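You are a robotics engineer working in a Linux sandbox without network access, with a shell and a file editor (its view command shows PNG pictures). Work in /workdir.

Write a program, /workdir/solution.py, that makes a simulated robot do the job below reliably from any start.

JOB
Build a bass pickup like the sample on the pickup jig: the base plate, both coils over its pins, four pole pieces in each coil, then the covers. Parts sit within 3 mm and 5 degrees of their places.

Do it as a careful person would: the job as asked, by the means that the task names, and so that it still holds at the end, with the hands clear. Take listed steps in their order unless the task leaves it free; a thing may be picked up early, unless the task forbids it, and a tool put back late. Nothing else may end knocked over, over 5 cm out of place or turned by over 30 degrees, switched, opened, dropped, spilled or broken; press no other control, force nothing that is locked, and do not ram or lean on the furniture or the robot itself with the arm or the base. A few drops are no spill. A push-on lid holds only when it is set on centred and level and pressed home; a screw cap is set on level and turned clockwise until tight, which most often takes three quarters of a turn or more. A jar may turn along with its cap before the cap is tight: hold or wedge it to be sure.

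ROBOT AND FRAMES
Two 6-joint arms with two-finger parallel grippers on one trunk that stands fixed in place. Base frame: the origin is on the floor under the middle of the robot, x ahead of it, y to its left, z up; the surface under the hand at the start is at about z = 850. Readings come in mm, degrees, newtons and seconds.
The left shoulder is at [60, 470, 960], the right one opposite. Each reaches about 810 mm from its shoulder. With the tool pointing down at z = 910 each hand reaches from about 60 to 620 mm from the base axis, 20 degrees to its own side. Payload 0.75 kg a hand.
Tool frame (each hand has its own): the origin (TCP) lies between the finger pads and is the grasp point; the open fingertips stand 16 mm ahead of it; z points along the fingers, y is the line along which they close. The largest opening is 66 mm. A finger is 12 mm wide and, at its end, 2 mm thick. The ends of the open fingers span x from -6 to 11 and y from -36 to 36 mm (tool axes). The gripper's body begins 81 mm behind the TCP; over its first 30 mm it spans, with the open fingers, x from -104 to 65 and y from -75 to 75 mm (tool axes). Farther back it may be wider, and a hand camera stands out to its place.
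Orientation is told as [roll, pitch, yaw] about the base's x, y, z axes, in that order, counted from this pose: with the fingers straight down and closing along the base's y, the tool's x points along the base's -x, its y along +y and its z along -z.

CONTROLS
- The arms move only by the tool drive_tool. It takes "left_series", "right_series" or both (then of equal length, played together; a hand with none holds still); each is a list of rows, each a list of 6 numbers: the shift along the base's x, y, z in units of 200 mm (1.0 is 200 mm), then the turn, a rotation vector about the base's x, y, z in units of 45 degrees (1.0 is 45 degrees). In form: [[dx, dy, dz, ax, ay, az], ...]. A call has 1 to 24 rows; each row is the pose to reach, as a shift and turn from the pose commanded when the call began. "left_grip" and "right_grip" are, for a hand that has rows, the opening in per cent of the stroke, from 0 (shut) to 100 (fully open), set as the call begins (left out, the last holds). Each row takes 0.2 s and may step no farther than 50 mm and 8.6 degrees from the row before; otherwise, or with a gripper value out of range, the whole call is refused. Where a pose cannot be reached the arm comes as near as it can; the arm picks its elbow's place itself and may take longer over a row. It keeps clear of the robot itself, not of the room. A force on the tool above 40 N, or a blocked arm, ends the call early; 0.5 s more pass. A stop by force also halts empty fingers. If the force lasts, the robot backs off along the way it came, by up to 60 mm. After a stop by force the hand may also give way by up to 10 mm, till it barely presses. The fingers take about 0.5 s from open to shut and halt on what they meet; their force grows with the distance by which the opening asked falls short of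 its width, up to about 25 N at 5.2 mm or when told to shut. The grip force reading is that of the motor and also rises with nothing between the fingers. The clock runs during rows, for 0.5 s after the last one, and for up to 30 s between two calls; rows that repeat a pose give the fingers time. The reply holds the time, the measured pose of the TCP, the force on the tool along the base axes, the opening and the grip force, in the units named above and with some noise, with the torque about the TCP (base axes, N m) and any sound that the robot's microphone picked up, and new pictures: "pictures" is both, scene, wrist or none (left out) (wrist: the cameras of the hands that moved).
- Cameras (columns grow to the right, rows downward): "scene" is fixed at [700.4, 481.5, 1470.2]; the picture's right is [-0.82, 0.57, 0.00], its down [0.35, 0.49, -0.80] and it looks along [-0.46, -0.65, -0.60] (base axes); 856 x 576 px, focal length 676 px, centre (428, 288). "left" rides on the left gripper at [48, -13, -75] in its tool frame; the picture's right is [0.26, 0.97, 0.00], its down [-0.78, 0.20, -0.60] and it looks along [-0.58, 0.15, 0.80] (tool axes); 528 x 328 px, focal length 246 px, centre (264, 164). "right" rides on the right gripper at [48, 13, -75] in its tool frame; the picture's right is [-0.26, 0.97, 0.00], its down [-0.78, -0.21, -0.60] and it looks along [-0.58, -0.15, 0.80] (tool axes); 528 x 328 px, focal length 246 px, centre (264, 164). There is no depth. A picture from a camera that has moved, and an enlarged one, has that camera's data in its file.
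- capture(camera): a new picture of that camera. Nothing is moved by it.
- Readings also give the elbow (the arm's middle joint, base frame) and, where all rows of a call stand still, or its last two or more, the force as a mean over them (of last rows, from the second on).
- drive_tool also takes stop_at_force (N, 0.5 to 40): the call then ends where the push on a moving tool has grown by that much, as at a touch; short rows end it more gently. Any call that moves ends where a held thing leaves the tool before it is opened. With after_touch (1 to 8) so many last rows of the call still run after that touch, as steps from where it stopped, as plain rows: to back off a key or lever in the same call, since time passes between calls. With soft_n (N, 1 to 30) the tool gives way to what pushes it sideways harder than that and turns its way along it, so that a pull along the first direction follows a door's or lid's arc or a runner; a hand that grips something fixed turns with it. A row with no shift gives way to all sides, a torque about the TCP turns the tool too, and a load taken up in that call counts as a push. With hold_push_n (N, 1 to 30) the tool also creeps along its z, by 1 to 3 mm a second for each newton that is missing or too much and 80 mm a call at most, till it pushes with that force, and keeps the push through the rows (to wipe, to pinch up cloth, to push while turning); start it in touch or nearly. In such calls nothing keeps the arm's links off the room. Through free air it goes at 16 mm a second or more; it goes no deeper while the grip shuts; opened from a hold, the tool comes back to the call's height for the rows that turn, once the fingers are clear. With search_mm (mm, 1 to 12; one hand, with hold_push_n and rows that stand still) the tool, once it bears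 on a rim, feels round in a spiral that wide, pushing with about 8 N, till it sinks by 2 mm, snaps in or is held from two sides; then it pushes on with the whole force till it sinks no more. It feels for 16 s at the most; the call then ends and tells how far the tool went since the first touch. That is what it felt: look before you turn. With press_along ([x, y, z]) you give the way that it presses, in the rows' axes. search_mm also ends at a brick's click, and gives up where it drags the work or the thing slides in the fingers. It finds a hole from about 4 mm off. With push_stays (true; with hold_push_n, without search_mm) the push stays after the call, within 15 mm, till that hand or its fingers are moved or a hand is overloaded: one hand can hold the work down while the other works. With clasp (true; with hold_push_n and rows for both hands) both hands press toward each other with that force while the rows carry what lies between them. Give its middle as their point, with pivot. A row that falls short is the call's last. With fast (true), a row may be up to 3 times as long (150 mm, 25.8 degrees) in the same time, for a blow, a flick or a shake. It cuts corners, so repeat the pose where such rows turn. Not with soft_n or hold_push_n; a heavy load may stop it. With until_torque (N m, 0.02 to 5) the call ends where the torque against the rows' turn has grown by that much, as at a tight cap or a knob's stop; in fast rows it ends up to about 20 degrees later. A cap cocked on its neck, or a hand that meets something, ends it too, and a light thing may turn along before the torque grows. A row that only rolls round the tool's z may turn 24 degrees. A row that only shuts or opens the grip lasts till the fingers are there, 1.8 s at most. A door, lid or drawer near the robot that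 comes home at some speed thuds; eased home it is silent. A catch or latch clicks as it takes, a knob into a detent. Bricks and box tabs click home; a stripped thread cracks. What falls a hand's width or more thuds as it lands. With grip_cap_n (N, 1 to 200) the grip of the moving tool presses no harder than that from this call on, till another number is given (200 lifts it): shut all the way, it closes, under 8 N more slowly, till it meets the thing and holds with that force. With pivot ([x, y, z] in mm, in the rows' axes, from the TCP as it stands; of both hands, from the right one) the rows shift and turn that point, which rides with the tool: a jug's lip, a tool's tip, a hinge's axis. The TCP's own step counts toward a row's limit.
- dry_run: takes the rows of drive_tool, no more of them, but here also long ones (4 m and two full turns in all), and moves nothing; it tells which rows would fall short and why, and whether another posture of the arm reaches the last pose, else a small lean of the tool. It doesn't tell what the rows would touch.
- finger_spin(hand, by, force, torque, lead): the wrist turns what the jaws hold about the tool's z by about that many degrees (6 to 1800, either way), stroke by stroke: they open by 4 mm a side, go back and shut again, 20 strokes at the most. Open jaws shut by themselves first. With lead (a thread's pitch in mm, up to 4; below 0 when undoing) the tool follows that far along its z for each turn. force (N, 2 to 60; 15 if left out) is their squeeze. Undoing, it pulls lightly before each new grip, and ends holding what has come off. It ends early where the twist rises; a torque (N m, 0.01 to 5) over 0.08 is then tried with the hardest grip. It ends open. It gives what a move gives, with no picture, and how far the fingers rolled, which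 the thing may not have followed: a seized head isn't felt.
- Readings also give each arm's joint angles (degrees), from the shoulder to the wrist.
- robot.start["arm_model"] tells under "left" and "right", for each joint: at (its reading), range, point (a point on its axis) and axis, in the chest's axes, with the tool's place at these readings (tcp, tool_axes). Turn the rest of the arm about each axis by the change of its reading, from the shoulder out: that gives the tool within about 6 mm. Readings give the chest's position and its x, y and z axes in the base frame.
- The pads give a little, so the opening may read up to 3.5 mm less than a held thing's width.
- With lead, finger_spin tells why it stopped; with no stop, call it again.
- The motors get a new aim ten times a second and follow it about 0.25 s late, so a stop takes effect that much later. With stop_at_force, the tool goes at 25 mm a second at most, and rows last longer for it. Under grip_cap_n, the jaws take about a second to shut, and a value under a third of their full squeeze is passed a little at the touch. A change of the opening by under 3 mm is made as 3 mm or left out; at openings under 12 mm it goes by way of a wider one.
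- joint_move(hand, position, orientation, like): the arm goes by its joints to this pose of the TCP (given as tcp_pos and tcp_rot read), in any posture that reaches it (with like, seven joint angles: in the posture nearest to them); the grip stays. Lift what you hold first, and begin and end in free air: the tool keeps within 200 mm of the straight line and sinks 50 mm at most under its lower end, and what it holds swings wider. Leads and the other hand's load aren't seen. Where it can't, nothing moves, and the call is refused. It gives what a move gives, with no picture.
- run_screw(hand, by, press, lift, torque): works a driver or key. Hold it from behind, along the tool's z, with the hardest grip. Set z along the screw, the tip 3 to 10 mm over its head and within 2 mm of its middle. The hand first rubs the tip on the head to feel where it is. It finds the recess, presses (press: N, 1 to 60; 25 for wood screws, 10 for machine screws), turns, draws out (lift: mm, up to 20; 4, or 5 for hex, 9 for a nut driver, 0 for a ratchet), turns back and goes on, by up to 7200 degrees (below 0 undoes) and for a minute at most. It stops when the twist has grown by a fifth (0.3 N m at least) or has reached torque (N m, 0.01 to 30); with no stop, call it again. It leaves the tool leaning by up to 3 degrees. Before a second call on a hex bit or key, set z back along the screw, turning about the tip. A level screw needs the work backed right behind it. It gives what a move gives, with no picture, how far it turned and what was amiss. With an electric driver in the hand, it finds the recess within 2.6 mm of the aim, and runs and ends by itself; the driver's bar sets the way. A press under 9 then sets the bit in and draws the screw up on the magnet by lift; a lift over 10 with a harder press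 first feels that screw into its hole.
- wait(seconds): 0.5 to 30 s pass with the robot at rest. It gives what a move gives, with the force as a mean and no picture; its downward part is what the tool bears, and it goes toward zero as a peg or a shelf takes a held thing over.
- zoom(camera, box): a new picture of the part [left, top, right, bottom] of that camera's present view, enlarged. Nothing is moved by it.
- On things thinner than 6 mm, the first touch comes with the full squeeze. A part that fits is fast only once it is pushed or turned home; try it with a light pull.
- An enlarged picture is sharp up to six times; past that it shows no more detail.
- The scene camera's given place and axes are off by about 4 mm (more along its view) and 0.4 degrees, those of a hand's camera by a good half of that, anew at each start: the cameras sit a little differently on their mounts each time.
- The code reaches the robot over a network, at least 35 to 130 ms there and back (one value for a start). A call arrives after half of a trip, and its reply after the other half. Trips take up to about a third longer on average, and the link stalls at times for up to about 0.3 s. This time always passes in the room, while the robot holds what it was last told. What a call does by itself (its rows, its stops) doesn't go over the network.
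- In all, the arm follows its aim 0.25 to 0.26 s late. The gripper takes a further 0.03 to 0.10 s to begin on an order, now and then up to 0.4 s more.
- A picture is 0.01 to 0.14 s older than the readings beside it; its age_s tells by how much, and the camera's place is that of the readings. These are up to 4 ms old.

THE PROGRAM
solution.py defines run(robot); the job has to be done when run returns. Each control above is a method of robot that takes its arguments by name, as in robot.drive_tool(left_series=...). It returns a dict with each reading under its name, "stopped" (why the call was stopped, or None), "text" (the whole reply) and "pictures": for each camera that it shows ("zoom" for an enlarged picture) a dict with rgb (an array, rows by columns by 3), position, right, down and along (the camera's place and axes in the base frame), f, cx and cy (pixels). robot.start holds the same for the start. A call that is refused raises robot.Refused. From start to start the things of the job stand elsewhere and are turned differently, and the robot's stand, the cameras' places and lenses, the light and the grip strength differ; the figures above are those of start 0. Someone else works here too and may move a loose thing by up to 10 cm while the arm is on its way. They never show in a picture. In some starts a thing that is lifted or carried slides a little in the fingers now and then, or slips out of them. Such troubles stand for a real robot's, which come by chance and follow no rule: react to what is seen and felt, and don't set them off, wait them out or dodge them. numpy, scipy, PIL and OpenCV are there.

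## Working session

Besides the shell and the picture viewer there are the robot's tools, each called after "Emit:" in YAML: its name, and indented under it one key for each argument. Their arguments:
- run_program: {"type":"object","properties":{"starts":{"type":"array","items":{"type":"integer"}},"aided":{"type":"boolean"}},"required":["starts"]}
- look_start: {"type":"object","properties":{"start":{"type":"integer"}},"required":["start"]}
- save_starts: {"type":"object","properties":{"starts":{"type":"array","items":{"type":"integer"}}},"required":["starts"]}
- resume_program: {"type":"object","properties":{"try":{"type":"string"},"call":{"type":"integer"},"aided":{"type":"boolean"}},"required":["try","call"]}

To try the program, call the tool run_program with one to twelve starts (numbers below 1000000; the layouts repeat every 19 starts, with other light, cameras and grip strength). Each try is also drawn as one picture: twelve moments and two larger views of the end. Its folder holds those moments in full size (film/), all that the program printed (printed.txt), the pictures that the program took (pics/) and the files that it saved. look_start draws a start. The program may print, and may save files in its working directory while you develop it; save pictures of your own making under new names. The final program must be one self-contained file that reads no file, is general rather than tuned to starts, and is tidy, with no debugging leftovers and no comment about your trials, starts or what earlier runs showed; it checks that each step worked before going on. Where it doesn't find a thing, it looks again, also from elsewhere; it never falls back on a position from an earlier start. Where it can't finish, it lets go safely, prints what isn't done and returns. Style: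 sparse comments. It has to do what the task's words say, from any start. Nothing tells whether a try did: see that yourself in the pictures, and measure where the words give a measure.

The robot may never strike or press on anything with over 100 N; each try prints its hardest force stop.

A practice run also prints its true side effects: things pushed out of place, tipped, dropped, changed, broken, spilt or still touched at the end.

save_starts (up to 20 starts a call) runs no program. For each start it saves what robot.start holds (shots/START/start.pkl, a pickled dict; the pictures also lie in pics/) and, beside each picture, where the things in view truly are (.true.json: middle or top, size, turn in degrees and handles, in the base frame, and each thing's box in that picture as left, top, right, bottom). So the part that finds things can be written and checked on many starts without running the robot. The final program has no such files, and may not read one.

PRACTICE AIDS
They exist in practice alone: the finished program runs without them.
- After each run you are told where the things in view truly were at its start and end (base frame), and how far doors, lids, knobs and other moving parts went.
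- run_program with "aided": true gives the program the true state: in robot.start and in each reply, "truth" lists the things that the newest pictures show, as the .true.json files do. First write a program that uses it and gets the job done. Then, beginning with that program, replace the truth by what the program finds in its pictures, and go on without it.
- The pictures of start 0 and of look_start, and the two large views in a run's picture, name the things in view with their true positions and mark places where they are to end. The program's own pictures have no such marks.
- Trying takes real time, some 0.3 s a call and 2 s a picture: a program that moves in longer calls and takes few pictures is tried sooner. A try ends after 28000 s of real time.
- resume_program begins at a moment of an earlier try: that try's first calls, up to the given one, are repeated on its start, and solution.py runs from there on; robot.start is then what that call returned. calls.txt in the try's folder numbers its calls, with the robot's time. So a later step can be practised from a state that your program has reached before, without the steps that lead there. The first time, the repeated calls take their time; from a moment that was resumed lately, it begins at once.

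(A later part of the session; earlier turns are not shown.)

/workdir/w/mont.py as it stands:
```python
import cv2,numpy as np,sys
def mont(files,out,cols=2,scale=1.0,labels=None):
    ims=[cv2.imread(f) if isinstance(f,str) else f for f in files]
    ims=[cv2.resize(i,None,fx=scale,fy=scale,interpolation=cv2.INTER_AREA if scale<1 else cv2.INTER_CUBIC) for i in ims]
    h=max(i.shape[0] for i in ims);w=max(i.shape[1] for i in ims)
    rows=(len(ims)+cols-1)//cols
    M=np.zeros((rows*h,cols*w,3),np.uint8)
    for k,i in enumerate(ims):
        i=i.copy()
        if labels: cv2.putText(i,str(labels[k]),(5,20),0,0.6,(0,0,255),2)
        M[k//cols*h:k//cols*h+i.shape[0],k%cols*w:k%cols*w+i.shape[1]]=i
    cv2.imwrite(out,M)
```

```bash
cd /workdir; cat src/e_arm.py src/f_plan.py src/z_dbg.py
```

```text
# ---------------------------------------------------------------- arms
# The hand's frame has the tool's axes and its origin midway between the fingertips.

DOWN = np.diag([-1.0, 1.0, -1.0])
TIP = pose(p=(2.9, 0, 16.2))
UPPER_ARM, FOREARM, HAND = np.array([59.55, 0, 300]), 300.0, 199.7
REACH = 593.0
STROKE = 66.0
CARRY = TABLE + 68
# How far the command has to lead each joint when it turns backward and forward, and more so under load.
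LEAD = np.array([[-0.16, -0.13, -0.83, -0.15, -0.25, -0.16], [0.15, 0.23, 0.0, 0.15, 0.2, 0.16]]) * DEG
LEAD_BY_LOAD = np.array([[0, -1.6, 0, 0, 0, 0], [0, -0.53, 0, 0, 0, 0]]) * DEG


def finger_section(width, back):
    """Inner and outer corners of the finger on the +y side, so far behind its tip."""
    xs, ys = (-5 - 0.341 * back, 5 + 0.194 * back), (width / 2 + 0.09 * back, width / 2 + 1.6 + 0.442 * back)
    return np.array([(x, y, -back) for x in xs for y in ys])


def finger_edges(width):
    rows = []
    for side in SIDES:
        (rear, _, front, outer), (rear_up, _, _, outer_up) = (finger_section(width, b) * [1, side, 1] for b in (0, 25))
        rows += [line(outer, outer_up, 20), line(front, rear, 10), line(rear, rear_up, 20)]
    return np.vstack(rows)


@functools.lru_cache
def hand_points(width):
    """Points on the fingers, and on the underside of the gripper's body."""
    sections = [finger_section(width, back) for back in (0, 3, 7, 12, 18, 25, 33, 42, 52)]
    fingers = [s[:2] + (s[2:] - s[:2]) * k for s in sections for k in np.linspace(0, 1, 4)]
    body = list(itertools.product(np.linspace(-107, 62, 9), np.linspace(-75, 75, 11), [-97]))
    return np.vstack([f * [1, side, 1] for f in fingers for side in SIDES]), np.array(body)


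class Arm:
    def __init__(self, robot, world, side):
        self.robot, self.world, self.side = robot, world, side
        start = robot.start
        self.shoulder = np.add(start['chest position'], start['arm_model'][side]['point'][1])
        self.eye = inv(TIP) @ inv(self.tool_reading(start)) @ camera_of(start['pictures'][side])
        self.knows_fingers = self.calibrated = False
        # Joint offsets, sag under weight, the hand's mounting, and what changes from place to place.
        self.errors = np.zeros(21)
        self.wander = spread(0.35, 0.35, 0.35, 0.15, 0.15, 0.15)
        cov = np.diag(np.square(np.r_[[1.8 * DEG] * 6, [0.6 * DEG] * 3, [0.7] * 3, [0.25 * DEG] * 3, [0] * 6]))
        cov[15:, 15:] = self.wander
        world.add(self, cov)
        self.learned = np.zeros_like(LEAD)
        # The held thing, and the hand's pose in its frame: when it was taken, and as last seen.
        self.held, self.taken, self.grasp = None, None, None
        self.push = 0.0
        self.q = self.joints(self.tool_reading(start))
        self.width = start[side + '_grip_width']

    def tool_reading(self, reply):
        R = Rotation.from_euler('xyz', reply[self.side + '_tcp_rot'], degrees=True).as_matrix()
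        return pose(R @ DOWN, reply[self.side + '_tcp_pos'])

    def chain(self, q):
        """The tool's pose, and a point and the direction of each joint's axis."""
        frames = list(itertools.accumulate(
            (turn(np.eye(3)[axis] * angle) for axis, angle in zip((2, 1, 1, 2, 1, 2), q)), np.matmul))
        elbow = self.shoulder + frames[1] @ UPPER_ARM
        wrist = elbow + frames[2][:, 2] * FOREARM
        axes = np.array([R[:, axis] for R, axis in zip(frames, (2, 1, 1, 2, 1, 2))])
        return pose(frames[5], wrist + frames[5][:, 2] * HAND), np.array([self.shoulder] * 2 + [elbow] + [wrist] * 3), axes

    def joints(self, tool):
        w = tool[:3, 3] - tool[:3, 2] * HAND - self.shoulder
        upper, span, bend = norm(UPPER_ARM), norm(w), np.arctan2(UPPER_ARM[0], UPPER_ARM[2])
        heading = np.arctan2(w[1], w[0])
        lift = np.arccos(np.clip((upper ** 2 + span ** 2 - FOREARM ** 2) / (2 * upper * span), -1, 1))
        shoulder = np.arctan2(norm(w[:2]), w[2]) - lift - bend
        elbow = np.arccos(np.clip((span ** 2 - upper ** 2 - FOREARM ** 2) / (2 * upper * FOREARM), -1, 1)) + bend
        R = (turn(UP * heading) @ turn([0, shoulder + elbow, 0])).T @ tool[:3, :3]
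        return np.array([heading, shoulder, elbow, np.arctan2(R[1, 2], R[0, 2]),
                         np.arccos(np.clip(R[2, 2], -1, 1)), np.arctan2(R[2, 1], -R[2, 0])])

    def loads(self, q):
        """Rough weight moments on shoulder, elbow and wrist, as a map from sag terms to joints."""
        tool, points, axes = self.chain(q)
        hand = (points[3] + tool[:3, 3]) / 2
        moments = np.zeros((6, 3))
        for k, (joint, centre) in enumerate(((1, (points[2] + points[3] + hand) / 3), (2, hand), (4, hand))):
            moments[joint, k] = np.cross(centre - points[joint], -UP) @ axes[joint] / (350 if k < 2 else 200)
        return moments

    def mounting(self):
        return TIP @ twist(self.errors[9:15] + self.errors[15:])

    @property
    def hand(self):
        return self.chain(self.q + self.errors[:6] + self.loads(self.q) @ self.errors[6:9])[0] @ self.mounting()

    def camera(self):
        loads = self.loads(self.q)
        tool, points, axes = self.chain(self.q + self.errors[:6] + loads @ self.errors[6:9])
        hand, swings = tool @ self.mounting(), np.hstack([np.cross(points, axes), axes]).T
        return hand @ self.eye, np.hstack([swings, swings @ loads, adjoint(hand), adjoint(hand)])

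    def nudge(self, step):
        self.errors += step

    def wrist(self, hand):
        return hand[:3, 3] - hand[:3, :3] @ (TIP[:3, 3] + UP * HAND) - self.shoulder

    def solve(self, hand):
        """The joint readings at which the hand truly has this pose."""
        q = self.joints(hand @ inv(self.mounting()))
        return q - self.errors[:6] - self.loads(q) @ self.errors[6:9]

    def reaches(self, hand):
        if not 200 < norm(self.wrist(hand)) < REACH:
            return False
        q = self.joints(hand @ inv(TIP)) / DEG
        return -95 < q[1] < 65 and q[2] < 165 and abs(q[3]) < 100 and 15 < q[4] < 120 and abs(q[5]) < 165

    def drawn_in(self, hand):
        w = self.wrist(hand)
        excess = norm(w[:2]) - np.sqrt(max((REACH + 2) ** 2 - w[2] ** 2, 0))
        return pose(p=np.r_[unit(w[:2]) * -max(excess, 0), 0]) @ hand

    def read(self, reply):
        q = self.joints(self.tool_reading(reply))
        change = untwist(inv(self.chain(self.q)[0]) @ self.chain(q)[0])
        kept = 0.985 * np.exp(-norm(change[:3]) / 150 - norm(change[3:]))
        self.q, self.width, self.push = q, reply[self.side + '_grip_width'], reply[self.side + '_force'][2]
        states, P = self.slot[15:], self.world.P
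        self.errors[15:] *= kept
        P[states] *= kept
        P[:, states] *= kept
        P[np.ix_(states, states)] += (1 - kept ** 2) * self.wander
        return reply

    def drive(self, q, splits=2):
        """Commands the joints; a refused move is tried again in two halves."""
        tool = self.chain(q)[0]
        like = np.insert(q / DEG * ([-1, 1, 1, -1, 1, -1] if self.side == 'left' else 1), 2, 0)
        try:
            self.read(self.robot.joint_move(
                hand=self.side, position=tool[:3, 3].tolist(), like=like.tolist(),
                orientation=Rotation.from_matrix(tool[:3, :3] @ DOWN).as_euler('xyz', degrees=True).tolist()))
        except self.robot.Refused as refusal:
            if not splits:
                raise Mishap(f'the {self.side} arm cannot go there: {refusal}') from None
            self.drive((self.q + q) / 2, splits - 1)
            self.drive(q, splits - 1)

    def move(self, hand, free=True):
        """One move, with each joint led by as much as its friction holds it back."""
        before, goal = self.q, self.solve(hand)
        way = np.clip((goal - before) / (0.05 * DEG), -1, 1)
        lead = LEAD + LEAD_BY_LOAD * self.loads(goal)[1, 0] + self.learned
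        self.drive(goal + lead.mean(0) + way * (lead[1] - lead[0]) / 2)
        asked, made = np.abs(goal - before), (self.q - before) * np.sign(way)
        for j in np.flatnonzero((asked > 0.04 * DEG) & (asked < 12 * DEG) & free):
            stuck, slid = made[j] < asked[j] / 3, made[j] > 0.3 * DEG
            gain = (0.2 if stuck or slid else 0.1) * (1 if j < 3 else 0.5)
            self.learned[int(way[j] > 0), j] += gain * np.clip(goal[j] - self.q[j], -0.4 * DEG, 0.4 * DEG)
        self.learned = np.clip(self.learned, -0.8 * DEG, 0.8 * DEG)

    def offset(self, hand):
        """Sideways and upward distance from a pose, of the fingertips or the underside of what they hold."""
        points = apply(inv(self.grasp), self.held.shape.corners[::2] * 0.8) if self.held else np.zeros((1, 3))
        miss = apply(self.hand, points) - apply(hand, points)
        return norm(miss[:, :2], axis=1).max(), miss[:, 2].mean()

    def settle(self, hand, within=0.5, tries=3):
        for _ in range(tries):
            aside, above = self.offset(hand)
            if aside < within and abs(above) < 2.5 * within:
                break
            self.move(hand)

    def lower(self, hand):
        """A short move down; tells whether it got there without being held up."""
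        for limit in 1.3, 1.8:
            self.move(hand, free=False)
            above = self.offset(hand)[1]
            if above < limit or (above < 2.4 and self.push < 4):
                return True
        return False

    def rise(self, dz):
        """Straight up; the first move only takes up the play in the joints."""
        hand = self.hand
        for height in (0.6, 12.0, dz) if dz > 20 else (0.6, dz):
            self.move(self.drawn_in(raised(hand, height)), free=height > 12)

    def lowest(self, hand):
        points = np.vstack(hand_points(round(self.width)))
        if self.held:
            points = np.vstack([points, apply(inv(self.grasp), self.held.shape.corners)])
        return apply(hand, points)[:, 2].min()

    def travel(self, hand):
        """Up to a safe height, across to above the pose, and down to it."""
        if norm(hand[:2, 3] - self.hand[:2, 3]) > 15 or norm(untwist(inv(hand) @ self.hand)[3:]) > 12 * DEG:
            if self.lowest(self.hand) < CARRY - 8:
                self.move(self.drawn_in(raised(self.hand, CARRY - self.lowest(self.hand))))
            above = self.drawn_in(raised(hand, max(0, CARRY - self.lowest(hand))))
            self.cross(above, min(self.lowest(above), self.lowest(self.hand)) - 6)
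            if self.lowest(hand) >= CARRY:
                return
        self.move(self.drawn_in(hand))

    def cross(self, hand, floor, depth=0):
        halfway = self.chain((self.joints(self.hand @ inv(TIP)) + self.joints(hand @ inv(TIP))) / 2)[0] @ TIP
        if self.lowest(halfway) < floor and depth < 2:
            self.cross(self.drawn_in(raised(halfway, floor + 8 - self.lowest(halfway))), floor, depth + 1)
            self.cross(hand, floor, depth + 1)
        else:
            self.move(hand)

    def park(self, swing=0.0):
        hand = flat(*self.shoulder, swing * np.sign(self.shoulder[1])) @ pose(DOWN, (190, 0, 110))
        if norm(hand[:3, 3] - self.hand[:3, 3]) > 40:
            self.travel(hand)

    def grip(self, width):
        orders = {self.side + '_series': [[0.0] * 6], self.side + '_grip': float(np.clip(100 * width / STROKE, 0, 100))}
        self.read(self.robot.drive_tool(**orders))
        return self.width

    def look(self, points=None, margin=0.0):
        """A picture from the hand's camera, enlarged to the given points with a margin in mm."""
        self.read(self.robot.wait(seconds=0.5))
        shot = self.robot.start['pictures'][self.side]
        whole = Picture.of(shot, self)
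        zoom = 1.0
        if points is not None:
            X = apply(inv(self.camera()[0]), points)
            uv, pad = whole.pixels(X), margin * whole.f / np.median(X[:, 2])
            low, high = np.maximum(uv.min(0) - pad, 0), np.minimum(uv.max(0) + pad, whole.size)
            zoom = min(5.0, *(whole.size / np.maximum(high - low, 1)))
        if zoom < 1.25:
            picture = Picture.of(self.robot.capture(camera=self.side)['pictures'][self.side], self)
        else:
            size = whole.size / zoom
            corner = np.clip((low + high - size) / 2, 0, whole.size - size)
            box = [int(v) for v in (*corner, *(corner + size))]
            picture = Picture.of(self.robot.zoom(camera=self.side, box=box)['pictures']['zoom'], self)
        if self.knows_fingers:
            picture.mask = self.finger_mask(picture)
        return picture

    def finger_mask(self, picture):
        mask = np.zeros(picture.mask.shape, np.uint8)
        wedge = np.vstack([finger_section(self.width, back) for back in (0, 62)])
        root = np.array(list(itertools.product((-26, 17), (self.width / 2 + 6, self.width / 2 + 36), (-40, -66))))
        for side, solid in itertools.product(SIDES, (wedge, root)):
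            fill_outline(mask, picture.pixels(apply(inv(self.eye), solid * [1, side, 1])))
        return cv2.dilate(mask, np.ones((2 * int(2 + picture.f / 500) + 1,) * 2, np.uint8)) > 0

    def fingers_hide(self, X):
        """Which of the points in the camera's frame lie behind a finger."""
        x, y, z = np.moveaxis(apply(self.eye, X[:, None] * np.linspace(0.5, 1, 30)[:, None]), 2, 0)
        depth = np.abs(y) - self.width / 2
        return ((z < 0.5) & (x > -5.5 + 0.341 * z) & (x < 5.5 - 0.194 * z)
                & (depth > -0.3 - 0.09 * z) & (depth < 2 - 0.442 * z)).any(1)

    def find_fingers(self):
        """Measures where the camera sits on the hand, from the outline of the open fingers."""
        edges = finger_edges(self.grip(STROKE))
        picture = self.look(apply(self.hand, edges[:, :3]), 4)
        fit = locate(picture, inv(self.eye), spread(2.5, 2.5, 2.5, 0.25, 0.25, 0.25), lambda M: edges, 0.6)
        if fit.quality > 0.45:
            self.eye, self.knows_fingers = inv(fit.M), True
        return self.knows_fingers


# ---------------------------------------------------------------- planning

# Width between the pads, and where the fingertips may go in the thing's frame, best first.
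GRIPS = {'plate': (34.0, [(28, -17, -3.0), (40, -17, -3.0), (28, -17, 0.3)]),
         'coil': (24.0, [(0, 0, 5.0), (0, 0, 9.0)]),
         'cover': (30.0, [(0, 0, 6.5), (0, 0, 11.0)]),
         'pole': (8.0, [(0, 0, 8.5), (0, 0, 12.0), (0, 0, 15.0)])}
# How far a part goes over or into what takes it.
ENTRY = {'plate': 8.5, 'coil': 6.0, 'cover': 14.0, 'pole': 14.0}
HALF_TURN = [np.eye(4), flat(0, 0, 0, np.pi)]
ALL_ROUND = [flat(0, 0, 0, yaw) for yaw in np.arange(0, 2 * np.pi, np.pi / 12)]
UPSIDE_DOWN = pose(turn([np.pi, 0, 0]), 19 * UP)


def grasps(kind, source, target):
    """Poses of the hand in the thing's frame, each with its cost, cheapest first."""
    if is_lying(target):
        return [(pose(turn([0, lean * DEG, 0]) @ DOWN, (-2.0 * np.sign(lean), 0, 9.5)), abs(abs(lean) - 90) / 6)
                for lean in (90, -90, 78, -78, 102, -102)]
    found = []
    leans = (-40, 50, 40, -50) if is_lying(source) else (0, -6, 6, -12, 12, -18, 18, -24, 24, -30, 30)
    for (rank, point), lean in itertools.product(enumerate(GRIPS[kind][1]), leans):
        R = turn([0, lean * DEG, 0]) @ DOWN
        shift = np.array([10, 0, 5]) * abs(R[0, 2]) * (kind == 'plate')
        found.append((pose(R, point + shift), min(abs(lean), 30) / 6 + 1.2 * rank))
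    return sorted(found, key=lambda grasp: grasp[1])


def twins(kind, T):
    """The poses that are the same as T for a thing of this kind."""
    if kind != 'pole':
        return [T @ S for S in HALF_TURN]
    ends = [T, T @ UPSIDE_DOWN]
    if is_lying(T):
        level = unit(np.cross(UP, T[:3, 2]))
        return [pose(np.stack([np.cross(s * level, E[:3, 2]), s * level, E[:3, 2]], 1), E[:3, 3]) for E in ends for s in SIDES]
    return [ends[int(T[2, 2] < 0)] @ S for S in ALL_ROUND]


def outside(hull, X):
    return (X[:, :2] @ hull.equations[:, :2].T + hull.equations[:, 2]).max(1)


class Goal:
    """Where a part has to go: on a parent thing, or on a free spot of the table."""

    def __init__(self, kind, local, parent=None):
        self.kind, self.local, self.parent = kind, local, parent
        self.entry = ENTRY[kind] if parent else 0.0
        self.part = None

    @property
    def T(self):
        return self.parent.T @ self.local if self.parent else self.local

    def options(self):
        return [self.T @ S for S in HALF_TURN] if self.parent else twins(self.kind, self.T)

    def drop(self, grasp):
        """How far above its place a part is let go, as the fingers cannot follow it into a bore."""
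        if self.kind != 'pole':
            return 0.0
        return max(0.0, self.entry + 2 - apply(grasp, finger_section(8, 0))[:, 2].min()) * bool(self.parent)

    def miss(self, thing):
        """How far the top of a part is beside and above where it belongs."""
        top = thing.shape.corners[1::2] * ([0, 0, 1] if self.kind == 'pole' else 1)
        miss = min((apply(thing.T, top) - apply(T, top) for T in self.options()), key=norm)
        return norm(miss[:, :2], axis=1).max(), miss[:, 2].max()

    def holds(self, thing):
        aside, above = self.miss(thing)
        return aside < 2.5 and -2.5 < above < 2.2


class Planner:
    def __init__(self, world, arms):
        self.world, self.arms = world, arms
        self.outlines = np.zeros((0, 2))
        self.bench = self.charted = self.roughness = None

    def chart(self, picture=None):
        """Only the table between the things found is taken as known, and as free where it looks bare."""
        self.outlines = np.vstack([self.outlines] + [t.corners[:, :2] for t in self.world.things])
        self.bench = ConvexHull(self.outlines)
        self.charted = ConvexHull(np.vstack([self.outlines] + [arm.shoulder[:2] for arm in self.arms]))
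        if picture:
            uv = picture.pixels(apply(inv(picture.source.T), ground_grid(BENCH, TABLE, 2)))
            edges = cv2.morphologyEx(sample(picture.soft(1.5), uv), cv2.MORPH_GRADIENT, np.ones((3, 3))).max(2)
            self.roughness = cv2.dilate(np.where(picture.shows(uv), np.minimum(edges, 60), 40), np.ones((15, 15)))

    def strain(self, arm, hand, width, thing):
        """The cost of having the hand at a pose; infinite if it cannot be there."""
        if not (arm.reaches(hand) and arm.reaches(raised(hand, 30))):
            return np.inf
        fingers, body = (apply(hand, points) for points in hand_points(width))
        points = np.vstack([fingers, body - 6 * UP])
        points = points[points[:, 2] < TABLE + 65]
        if points[:, 2].min(initial=np.inf) < TABLE - 0.6 or outside(self.charted, points).max(initial=0) > 45:
            return np.inf
        if self.world.clearance(points, [thing]) < 0.8:
            return np.inf
        tightness = max(0.0, 12 / (self.world.clearance(points + 5 * UP, [thing]) + 0.5) - 1.8)
        return tightness + 0.1 * abs(arm.joints(hand)[5]) + 3 * abs(hand[2, 1]) + max(0, norm(arm.wrist(hand)) - 560) / 15

    def stance(self, arm, thing, options, grasp, width):
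        """The cost and index of the best of the equal poses of a thing."""
        return min((self.strain(arm, T @ grasp, width, thing), k) for k, T in enumerate(options))

    def aim(self, arm, thing, goal, grasp):
        options = [raised(T, goal.drop(grasp)) for T in goal.options()]
        cost, k = self.stance(arm, thing, options, grasp, GRIPS[thing.kind][0] + 6)
        stretch = max(0, norm(arm.wrist(options[k] @ grasp)) - 540) / 12
        return cost + stretch * bool(goal.parent), k

    def plan(self, arm, thing, goal, T):
        """Cost, grasp, pose meant and opening for the best way to take the thing from T to the goal."""
        best, sources = (np.inf, None, None, None), twins(thing.kind, T)
        if max(norm((place[:3, 3] - arm.shoulder)[:2]) for place in (T, goal.T)) > 780:
            return best
        for grasp, cost in grasps(thing.kind, T, goal.T):
            cost *= 1.0 if goal.parent else 0.4
            for play, penalty in (12, 0), (6, 1.5):
                if cost + penalty < best[0]:
                    strain, k = self.stance(arm, thing, sources, grasp, GRIPS[thing.kind][0] + play)
                    if cost + penalty + strain < best[0]:
                        total = cost + penalty + strain + self.aim(arm, thing, goal, grasp)[0]
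                        if total < best[0]:
                            best = total, grasp, sources[k], GRIPS[thing.kind][0] + play
        return best

    def free_spots(self, thing, arms, count):
        """Places on the table with room for the thing, best first for the given arms."""
        jig, (length, width, _) = self.world.of_kind('jig')[0], thing.shape.size
        grid, roughness = ground_grid(BENCH, TABLE + 2, 8).reshape(-1, 3), self.roughness[::4, ::4].ravel()
        others = [t for t in self.world.things if t is not thing]
        gap = np.min([[t.distance(X) for t in others] + [8 - outside(self.bench, X)]
                      for X in (grid + k * (length - width) * jig.T[:3, 0] for k in (-0.5, 0, 0.5))], axis=(0, 1))
        room = 0.7 * width + 10
        cost = 150 / np.maximum(gap - room + 8, 1) + norm(grid - jig.middle, axis=1) / 80 + roughness / 15
        for arm in arms:
            cost += np.maximum(0, norm((grid - arm.shoulder)[:, :2], axis=1) - 540) / 10
        spots = [raised(rest.T, REST_HEIGHT) for rest in self.world.of_kind('rest') if thing.kind == 'plate']
        for k in np.argsort(cost):
            if len(spots) < count and gap[k] > room and all(norm(grid[k] - T[:3, 3]) > 50 for T in spots):
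                spots.append(flat(*grid[k, :2], TABLE, yaw_of(jig.T)))
        return [Goal(thing.kind, T) for T in spots]

    def route(self, thing, goal):
        """Cost, arm and goal of the next move: straight to the goal, or to a spot where it can be taken better."""
        best = np.inf, None, None
        for arm in self.arms if thing.upright or thing.kind != 'pole' else []:
            best = min(best, (self.plan(arm, thing, goal, thing.T)[0], arm, goal), key=lambda route: route[0])
        for first, second in itertools.product(self.arms, repeat=2) if best[0] > 5 else []:
            for spot in self.free_spots(thing, (first, second), 4):
                cost = 3 + self.plan(second, thing, goal, spot.T)[0] if best[0] > 6 else np.inf
                if cost < best[0]:
                    best = min(best, (cost + self.plan(first, thing, spot, thing.T)[0], first, spot), key=lambda route: route[0])
        return self.turn_over(thing) if np.isinf(best[0]) and thing.kind == 'pole' and is_lying(thing.T) else best

    def turn_over(self, thing):
        """A route that lays a lying pole piece where and how it can be stood up."""
        for first, second in itertools.product(self.arms, repeat=2):
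            for spot, stance in itertools.product(self.free_spots(thing, (first, second), 4), LYING[::2]):
                laid = Goal('pole', pose(p=spot.T[:3, 3] - TABLE * UP) @ stance)
                cost = 10 + self.plan(first, thing, laid, thing.T)[0]
                if np.isfinite(cost) and self.plan(second, thing, spot, laid.T)[0] < 6:
                    return cost, first, laid
        return np.inf, None, None


# ======== development logging (not part of the final program)
import pickle, time, traceback
np.set_printoptions(precision=2, suppress=True, linewidth=220)
_plain_run = run
_S = dict(n=0, t=0.0, log=[], lines=[], pic=None, truth=None, fits=[], sight=[])
def P(*a):
    _S['lines'].append('[%d %.0fs] ' % (_S['n'], _S['t']) + ' '.join(str(x) for x in a))
class _Spy:
    def __init__(s, robot):
        s._r = robot; s.start = robot.start; s.Refused = robot.Refused
        _S['log'].append(('start', {}, s._strip(robot.start)))
    def _strip(s, r):
        d = {k: v for k, v in r.items() if k not in ('pictures', 'text')}
        d['cams'] = {k: {a: b for a, b in v.items() if a != 'rgb'} for k, v in (r.get('pictures') or {}).items()}
        return d
    def __getattr__(s, name):
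        def call(**kw):
            try: r = getattr(s._r, name)(**kw)
            except s.Refused as e:
                _S['log'].append((name, kw, dict(refused=str(e)))); P('REFUSED', name, kw, e); raise
            _S['n'] += 1; _S['t'] = r.get('t', _S['t']) or _S['t']
            _S['log'].append((name, kw, s._strip(r)))
            if r.get('stopped'): P('STOPPED', name, r['stopped'])
            for l in r.get('text', '').split('\n'):
                if 'sound' in l.lower() or 'heard' in l.lower(): P('SOUND', l)
            if r.get('truth'): _S['truth'] = r['truth']
            return r
        return call
def _wrap(cls, name, before=None, after=None):
    f = getattr(cls, name) if isinstance(cls, type) else cls[name]
    def g(*a, **k):
        if before: before(*a, **k)
        r = f(*a, **k)
        if after: after(r, *a, **k)
        return r
    if isinstance(cls, type): setattr(cls, name, g)
    else: cls[name] = g
def _fmt(T): return '%s yaw %.1f tilt %.1f' % (T[:3, 3].round(1), yaw_of(T) / DEG, np.arccos(min(1, abs(T[2, 2]))) / DEG)
def _flush():
    if _S['pic'] is not None and _S.get('draw', True): cv2.imwrite('v%04d.jpg' % _S['pic'][0], _S['pic'][1], [1, 88])
    _S['pic'] = None
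def _newpic(p, *a, **k):
    _flush(); im = p.rgb[:, :, ::-1].copy(); k = 2 if im.shape[1] < 1000 else 1
    edge = cv2.morphologyEx(p.mask.astype(np.uint8), cv2.MORPH_GRADIENT, np.ones((2, 2), np.uint8)) > 0; im[edge] = (255, 128, 0)
    _S['pic'] = [_S['n'], cv2.resize(im, None, fx=k, fy=k, interpolation=cv2.INTER_CUBIC), p, k]
def _overlay(fit, picture, prior, S, outline, step):
    _S['fit'] = fit; _S['fits'] = _S['fits'][-3:] + [fit]
    if _S['pic'] is None or picture.f != _S['pic'][2].f or fit.H is None: return
    n, im, p, k = _S['pic']
    if k == 1 and fit.quality < 0.3: return
    _, uv, _ = p.project(fit.M, outline(fit.M))
    for u in uv[picture.shows(uv)]:
        cv2.circle(im, tuple(int(v) for v in ((u + .5) * k - .5) * 16), 20, (0, 255, 0) if fit.quality > 0.3 else (0, 0, 255), -1, cv2.LINE_AA, 4)
_wrap(Arm, 'look', after=_newpic); _wrap(Scene, 'panorama', after=_newpic); _wrap(globals(), 'locate', after=_overlay)
def _matched(fit, w, picture, thing, slack=0.0):
    if fit.seen:
        M, J = w.predict(picture.source, thing); x = untwist(inv(M) @ fit.M)
        P('   match', thing.kind + ('+' if np.any(slack) else ''), 'q %.2f n %d chi %.0f' % (fit.quality, fit.seen, fit.surprise), x[:3].round(1), (x[3:] / DEG).round(1))
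_wrap(World, 'match', after=_matched)
_wrap(Arm, 'find_fingers', after=lambda r, a: P('fingers', a.side, r, 'q %.2f' % _S['fit'].quality, a.eye[:3, 3]))
def _force(a): return _S['log'][-1][2].get(a.side + '_force')
_wrap(Arm, 'move', after=lambda r, a, h, free=True: P('      move', a.side[0], h[:3, 3].round(1), 'miss', (a.hand - h)[:3, 3].round(1), 'off %.1f' % a.offset(h)[0], 'F', _force(a), 'w', a.width))
_wrap(Arm, 'lower', after=lambda r, a, h: r or P('    BLOCKED', np.round(a.offset(h), 1), a.push))
_wrap(Arm, 'grip', after=lambda r, a, w: P('    grip', a.side[0], w, '->', r))
def _errs(a): e = a.errors; return '%s off %s sag %s mount %s %s lead %s' % (a.side, e[:6] / DEG, e[6:9] / DEG, e[9:12], e[12:15] / DEG, (a.learned / DEG).ravel())
_wrap(Job, 'calibrate', after=lambda r, j, a: P('calibrated', a.calibrated, _errs(a)))
_wrap(Job, 'prepare', after=lambda r, j: [P('known', t.kind, _fmt(t.T)) for t in j.world.things])
_wrap(Planner, 'route', after=lambda r, j, t, g: P('ROUTE', t.kind, _fmt(t.T), 'cost %.1f' % r[0], *([r[1].side, 'goal' if r[2] is g else 'spot', _fmt(r[2].T)] if r[1] else [])))
_wrap(Job, 'pick', after=lambda r, j, a, t, g: P('picked', _fmt(a.grasp)) if r else P('NOT PICKED'))
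def _held(r, j, a, p, k):
    f = _S['fits'][-3:]; o = [untwist(a.taken @ a.eye @ x.M @ pose(p=a.taken[:3, 3]) ) for x in f]
    P('   in hand q %.2f %.2f %.2f n %d' % (f[0].quality, f[1].quality, f[2].quality, f[0].seen), 'change', (a.grasp - a.taken)[:3, 3].round(1), (untwist(a.grasp @ inv(a.taken))[3:] / DEG).round(1), 'wide', (-o[2][3:] / DEG).round(1))
_wrap(Job, 'in_hand', after=_held)
_wrap(Job, 'confirm', after=lambda r, j, a, t, g: P('PLACED' if r else 'SET DOWN' if not g.parent else 'NOT SEATED', t.kind, np.round(g.miss(t), 2)))
_wrap(Job, 'press', before=lambda *a: P('PRESS'))
_wrap(Job, 'search', before=lambda j, k: j.world.lacks(k) and P('SEARCH', k, j.lost_at))
_wrap(Job, 'examine', before=lambda j, k, p, r, t=0: j.world.lacks(k) and P('EXAMINE', k, p.round(), r, t))
_wrap(Job, 'review', after=lambda r, j, gs: P('REVIEW', [g.part and np.round(g.miss(g.part), 1) for g in j.goals]))
_wrap(Sighting, '__init__', after=lambda r, s, *a: _S['sight'].append(s))
def _detected(r, w, p, k, *a, **kw):
    S = sorted(_S['sight'], key=lambda s: -s.merit); _S['sight'] = []
    if S: P('  detect', k, ' '.join('%s(%d,%d,%d t%d)%.2f' % ('*' * (s.thing in w.things), *(s.thing.middle - [0, 0, 850]), np.arccos(min(1, abs(s.thing.T[2, 2]))) / DEG, s.merit) for s in S[:len(w.of_kind(k)) * (p.source.__class__ is Scene) + 4]), 'hints', len(r))
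_wrap(globals(), 'detect', after=_detected)
_wrap(Job, '__init__', after=lambda r, j, *a: _S.update(job=j))
_wrap(Mishap, '__init__', before=lambda m, *a: P('MISHAP', *a))
def run(robot):
    t0 = time.process_time()
    try: _plain_run(_Spy(robot))
    except Exception: P(traceback.format_exc()); print(traceback.format_exc()[-600:])
    for a in _S['job'].arms: P('end', _errs(a))
    P('cpu %.0f' % (time.process_time() - t0)); _flush()
    open('trace.txt', 'w').write('\n'.join(_S['lines']) + '\n'); pickle.dump(_S['log'], open('log.pkl', 'wb'))
```

```bash
cd /workdir; cat w/sum.sh w/build.sh w/v.py; w/sum.sh 013; echo; grep -v '      move' runs/013_start20/trace.txt | grep -n -E 'ROUTE|PLACED|BLOCKED|MISHAP|SET DOWN|NOT SEATED|PRESS|picked' | head -50 | cut -c1-200
```

```text
#!/bin/sh
# usage: sum.sh RUN
cd /workdir
for d in runs/$1_start*; do echo "== $d $(grep -E 'cpu' $d/trace.txt)"; grep -E 'MISHAP|BLOCKED|PRESS|NOT |REFUSED|STOPPED|SOUND|SEARCH|Traceback' $d/trace.txt | awk '/BLOCKED/ {split($0,a,"BLOCKED"); gsub(/[][]/," ",a[2]); split(a[2],b," "); if (b[2]<2.6) next} {print}' | sed 's/   */ /g; s/ [0-9]*s\]/]/' | cut -c1-70 | tr '\n' ' '; echo; done
#!/bin/sh
cd /workdir/src
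if [ "$1" = final ]; then cat [a-y]_*.py > ../solution.py; else cat [a-z]_*.py > ../solution.py; fi
python3 -c "import ast;ast.parse(open('/workdir/solution.py').read())" && wc -l ../solution.py
import sys,os
sys.path.insert(0,'/workdir/w')
from mont import mont
run=sys.argv[1]; ns=[int(a) for a in sys.argv[2:]]
cols=1 if len(ns)==1 else 2 if len(ns)<=4 else 3
mont([f'/workdir/runs/{run}/v{n:04d}.jpg' for n in ns],'/workdir/w/m.png',cols,{1:1,2:0.75,3:0.55}[cols],ns)
== runs/013_start20 [750 629s] cpu 55
[75] NOT SEATED plate [0.73 3.44] [75] PRESS [82] BLOCKED [1.2 3. ] 3.9 [126] BLOCKED [1. 4.7] 13.4 [141] BLOCKED [0.5 3. ] 12.6 [149] BLOCKED [1.1 5.6] 14.4 [158] BLOCKED [0.7 5.1] 13.7 [168] BLOCKED [0.8 3.1] 9.8 [170] MISHAP the coil does not go home [193] MISHAP the coil is not where it was [193] SEARCH coil [ 501.96 -367.84 856.91] [229] BLOCKED [0.2 2.6] 8.7 [242] BLOCKED [1. 4.4] 9.2 [260] BLOCKED [1.3 5.1] 6.0 [270] BLOCKED [1.7 5.1] 10.8 [280] BLOCKED [0.6 3. ] 4.0 [282] MISHAP the coil does not go home [326] BLOCKED [0.1 2.8] 11.4 [337] BLOCKED [0.2 3.4] 9.8 [348] BLOCKED [0.3 3.1] 11.7 [360] BLOCKED [0.6 5.8] 12.7 [373] BLOCKED [0.3 5.2] 11.1 [384] BLOCKED [0.8 3.5] 11.8 [386] MISHAP the coil does not go home [431] BLOCKED [0.4 2.9] 10.0 [441] BLOCKED [1. 5.1] 11.2 [452] BLOCKED [0.6 3. ] 10.5 [464] BLOCKED [0.8 2.7] 11.5 [476] BLOCKED [1.6 5.3] 15.0 [487] BLOCKED [0.8 3. ] 10.6 [489] MISHAP the coil does not go home [534] BLOCKED [2. 5.1] 10.0 [544] BLOCKED [0.3 3.2] 12.1 [556] BLOCKED [0.4 3.1] 11.7 [565] BLOCKED [0.9 5.8] 14.9 [578] BLOCKED [1.2 5.4] 10.9 [587] BLOCKED [1.1 3.2] 11.6 [589] MISHAP the coil does not go home [623] STOPPED joint_move stopped (right hand): the held thing left the [625] MISHAP the coil is not in the fingers [625] SEARCH coil [ 420.75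 -178.03 898.02] [669] BLOCKED [0.3 3.1] 5.9 [683] BLOCKED [0.4 3.2] 13.7 [695] BLOCKED [0.3 3.5] 12.2 [704] BLOCKED [1.4 6.2] 13.5 [718] BLOCKED [0.7 3.7] 13.1 [728] BLOCKED [0.9 3.7] 9.8 [730] MISHAP the coil does not go home 
== runs/013_start21 [564 562s] cpu 100
[35] SEARCH pole None 
== runs/013_start22 [598 592s] cpu 93
[34] SEARCH pole None [149] BLOCKED [1.3 2.7] 11.5 
== runs/013_start24 [803 861s] cpu 125
[34] SEARCH pole None [70] MISHAP the place for the plate is not to be seen [108] MISHAP the place for the plate is not to be seen [145] MISHAP the place for the plate is not to be seen [182] MISHAP the place for the plate is not to be seen [219] MISHAP the place for the plate is not to be seen [502] BLOCKED [1.1 3.1] 10.8 
== runs/013_start26 [675 706s] cpu 136
[114] MISHAP the coil is not where it was [114] SEARCH coil [ 370.09 -394.76 857. ] [153] BLOCKED [1.6 3.1] 11.5 [164] BLOCKED [1.7 2.6] 10.4 [177] BLOCKED [2. 2.9] 10.6 [325] BLOCKED [2.4 3.5] 8.9 
== runs/013_start29 [613 601s] cpu 95

== runs/013_start30 [630 602s] cpu 78
[35] SEARCH pole None [86] BLOCKED [1.1 6.9] 10.8 [235] BLOCKED [16. 14.9] 9.9 [568] BLOCKED [1.2 3.2] 11.8 
== runs/013_start31 [945 886s] cpu 63
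[74] NOT SEATED plate [0.68 3.7 ] [74] PRESS [128] BLOCKED [0.9 3.7] 9.9 [140] BLOCKED [0.9 4.6] 8.9 [171] BLOCKED [2.1 4.4] 9.1 [173] MISHAP the coil does not go home [219] BLOCKED [1.7 4.7] 9.2 [267] BLOCKED [0.7 3.3] 12.3 [276] BLOCKED [0.1 2.6] 8.3 [301] BLOCKED [0.8 2.6] 10.3 [313] BLOCKED [2.4 5. ] 13.8 [325] BLOCKED [1.9 4.9] 11.2 [327] MISHAP the coil does not go home [373] BLOCKED [0.8 3.1] 8.7 [383] BLOCKED [0.6 2.8] 12.1 [392] BLOCKED [0.6 4.4] 14.9 [402] BLOCKED [0.5 2.8] 9.8 [411] BLOCKED [2.3 5.4] 13.9 [423] BLOCKED [1.6 4.8] 14.7 [425] MISHAP the coil does not go home [470] BLOCKED [0.3 2.8] 11.0 [492] BLOCKED [2. 5.] 10.9 [517] BLOCKED [1.5 4. ] 3.3 [526] BLOCKED [1.6 4.7] 12.7 [528] MISHAP the coil does not go home [574] BLOCKED [0.5 2.9] 6.9 [621] BLOCKED [0.4 2.7] 11.0 [634] MISHAP the coil does not go home [676] BLOCKED [0.4 2.6] 11.3 [693] BLOCKED [0.3 4.1] 12.2 [725] BLOCKED [1.3 5.1] 13.0 [727] MISHAP the coil does not go home [771] BLOCKED [0.6 2.8] 12.6 [801] BLOCKED [0.4 2.6] 12.5 [826] MISHAP the coil does not go home [869] BLOCKED [0.8 4.4] 10.3 [878] BLOCKED [0.4 2.6] 8.0 [890] BLOCKED [0.5 4.2] 14.7 [912] BLOCKED [0.7 2.6] 10.9 [924] BLOCKED [0.8 4.9] 10.6 [926] MISHAP the coil does not go home 
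== runs/013_start33 [712 705s] cpu 108
[244] BLOCKED [1.8 3.3] 9.7 
== runs/013_start34 [653 672s] cpu 135
[36] SEARCH pole None 
== runs/013_start36 [624 645s] cpu 130
[36] SEARCH pole None [302] BLOCKED [0.4 3.8] 11.9 
== runs/013_start37 [998 909s] cpu 74
[34] SEARCH pole None [87] NOT SEATED plate [1.29 2.83] [87] PRESS [95] BLOCKED [2.3 3.6] 10.0 [167] BLOCKED [1.2 4.9] 12.1 [176] BLOCKED [2.4 5.2] 13.5 [187] MISHAP the coil does not go home [240] BLOCKED [0.4 3.3] 0.6 [249] BLOCKED [0.4 2.6] 12.4 [257] BLOCKED [1.2 5.2] 13.5 [266] BLOCKED [1.2 5. ] 14.3 [279] BLOCKED [0.9 2.6] 12.9 [281] MISHAP the coil does not go home [347] BLOCKED [0.8 2.9] 1.1 [360] BLOCKED [1.5 5.3] 11.8 [372] BLOCKED [0.6 4.6] 12.9 [387] MISHAP the coil does not go home [446] BLOCKED [1. 4.3] 13.9 [458] BLOCKED [1.9 5.3] 15.2 [469] BLOCKED [1.1 5.3] 13.7 [482] BLOCKED [1.7 5.2] 15.7 [493] BLOCKED [1.7 4.9] 11.7 [495] MISHAP the coil does not go home [583] BLOCKED [0.8 3.9] 11.4 [596] BLOCKED [1.8 6.9] 15.4 [607] BLOCKED [0.8 4.7] 7.5 [620] BLOCKED [1.6 7.1] 14.9 [633] BLOCKED [0.9 6.7] 17.0 [644] BLOCKED [1.7 6.4] 15.8 [646] MISHAP the coil does not go home [690] BLOCKED [0.6 3.8] 12.8 [704] BLOCKED [0.5 4.7] 13.5 [714] BLOCKED [0.5 4.6] 12.9 [727] BLOCKED [1.5 7.6] 15.1 [741] BLOCKED [0.6 4.6] 16.1 [756] BLOCKED [0.6 4.8] 13.4 [758] MISHAP the coil does not go home [805] BLOCKED [0.4 4.1] 11.7 [818] BLOCKED [0.5 4.4] 12.7 [828] BLOCKED [0.9 4.1] 11.6 [840] BLOCKED [0.9 6.8] 15.4 [852] BLOCKED [1.2 6.7] 17.2 [866] BLOCKED [1. 4.1] 16.1 [868] MISHAP the coil does not go home [913] BLOCKED [0.3 3.9] 13.8 [925] BLOCKED [0.6 4.7] 14.0 [937] BLOCKED [0.5 4.3] 9.0 [949] BLOCKED [1. 6.7] 15.2 [962] BLOCKED [1.2 6.8] 15.6 [975] BLOCKED [1.7 6.7] 17.0 [977] MISHAP the coil does not go home 

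41:[36 36s] ROUTE plate [429.9  48.5 863.3] yaw 83.9 tilt 0.0 cost 3.3 right goal [ 437.2 -147.3  869.9] yaw 90.3 tilt 0.1
46:[52 67s] picked [ 30.  -17.   -1.9] yaw -180.0 tilt 11.9
56:[75 87s] NOT SEATED plate [0.73 3.44]
57:[75 87s] PRESS
59:[82 93s]     BLOCKED [1.2 3. ] 3.9
64:[88 97s] PLACED plate [1.05 1.28]
65:[88 97s] ROUTE coil [ 371.2 -292.   849.9] yaw 50.6 tilt 0.0 cost 0.2 right goal [ 419.9 -177.4  870.5] yaw -90.1 tilt 3.2
70:[103 111s] picked [-0.4  0.   4.6] yaw -180.0 tilt 0.2
77:[115 120s]     BLOCKED [0.4 2.3] 10.3
81:[126 129s]     BLOCKED [1.  4.7] 13.4
85:[141 141s]     BLOCKED [0.5 3. ] 12.6
89:[149 147s]     BLOCKED [1.1 5.6] 14.4
93:[158 154s]     BLOCKED [0.7 5.1] 13.7
97:[168 161s]     BLOCKED [0.8 3.1] 9.8
98:[170 163s] MISHAP the coil does not go home
104:[185 175s] SET DOWN coil [ 0.26 -0.01]
106:[189 179s] ROUTE coil [ 502.  -367.8  849.9] yaw 104.6 tilt 0.0 cost 0.3 right goal [ 420.2 -177.   871.3] yaw -90.6 tilt 2.0
109:[193 184s] MISHAP the coil is not where it was
117:[201 192s] ROUTE coil [ 506.8 -449.7  850.1] yaw 101.4 tilt 0.0 cost 0.3 right goal [ 420.1 -176.9  871.3] yaw -90.6 tilt 2.0
122:[215 204s] picked [-0.   0.   4.8] yaw 179.9 tilt 0.2
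129:[229 217s]     BLOCKED [0.2 2.6] 8.7
133:[242 227s]     BLOCKED [1.  4.4] 9.2
137:[252 235s]     BLOCKED [0.5 2.5] 5.9
141:[260 241s]     BLOCKED [1.3 5.1] 6.0
145:[270 248s]     BLOCKED [1.7 5.1] 10.8
149:[280 256s]     BLOCKED [0.6 3. ] 4.0
150:[282 258s] MISHAP the coil does not go home
156:[297 270s] SET DOWN coil [0.85 0.03]
158:[301 273s] ROUTE coil [ 427.7 -316.   850. ] yaw 90.2 tilt 0.0 cost 0.2 right goal [ 420.6 -177.1  871.1] yaw -90.4 tilt 1.8
162:[314 283s] picked [0.3 0.  4.1] yaw -179.9 tilt 0.1
169:[326 293s]     BLOCKED [0.1 2.8] 11.4
173:[337 301s]     BLOCKED [0.2 3.4] 9.8
177:[348 310s]     BLOCKED [0.3 3.1] 11.7
181:[360 319s]     BLOCKED [0.6 5.8] 12.7
185:[373 329s]     BLOCKED [0.3 5.2] 11.1
189:[384 337s]     BLOCKED [0.8 3.5] 11.8
190:[386 339s] MISHAP the coil does not go home
197:[401 352s] SET DOWN coil [1.19 0.03]
199:[405 355s] ROUTE coil [ 516.5 -307.6  850. ] yaw 90.0 tilt 0.0 cost 0.3 right goal [ 419.9 -177.1  871.1] yaw -90.8 tilt 1.9
203:[419 366s] picked [-0.4  0.   3.7] yaw -180.0 tilt 0.1
210:[431 376s]     BLOCKED [0.4 2.9] 10.0
214:[441 384s]     BLOCKED [1.  5.1] 11.2
218:[452 392s]     BLOCKED [0.6 3. ] 10.5
222:[464 402s]     BLOCKED [0.8 2.7] 11.5
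226:[476 411s]     BLOCKED [1.6 5.3] 15.0
230:[487 420s]     BLOCKED [0.8 3. ] 10.6
231:[489 422s] MISHAP the coil does not go home
239:[504 434s] SET DOWN coil [0.88 0.03]
241:[508 438s] ROUTE coil [ 444.8 -323.2  850. ] yaw 90.1 tilt 0.0 cost 0.3 right goal [ 420.7 -177.   871. ] yaw -90.4 tilt 1.9
245:[521 448s] picked [-0.5  0.   4.8] yaw 179.9 tilt 0.2
```

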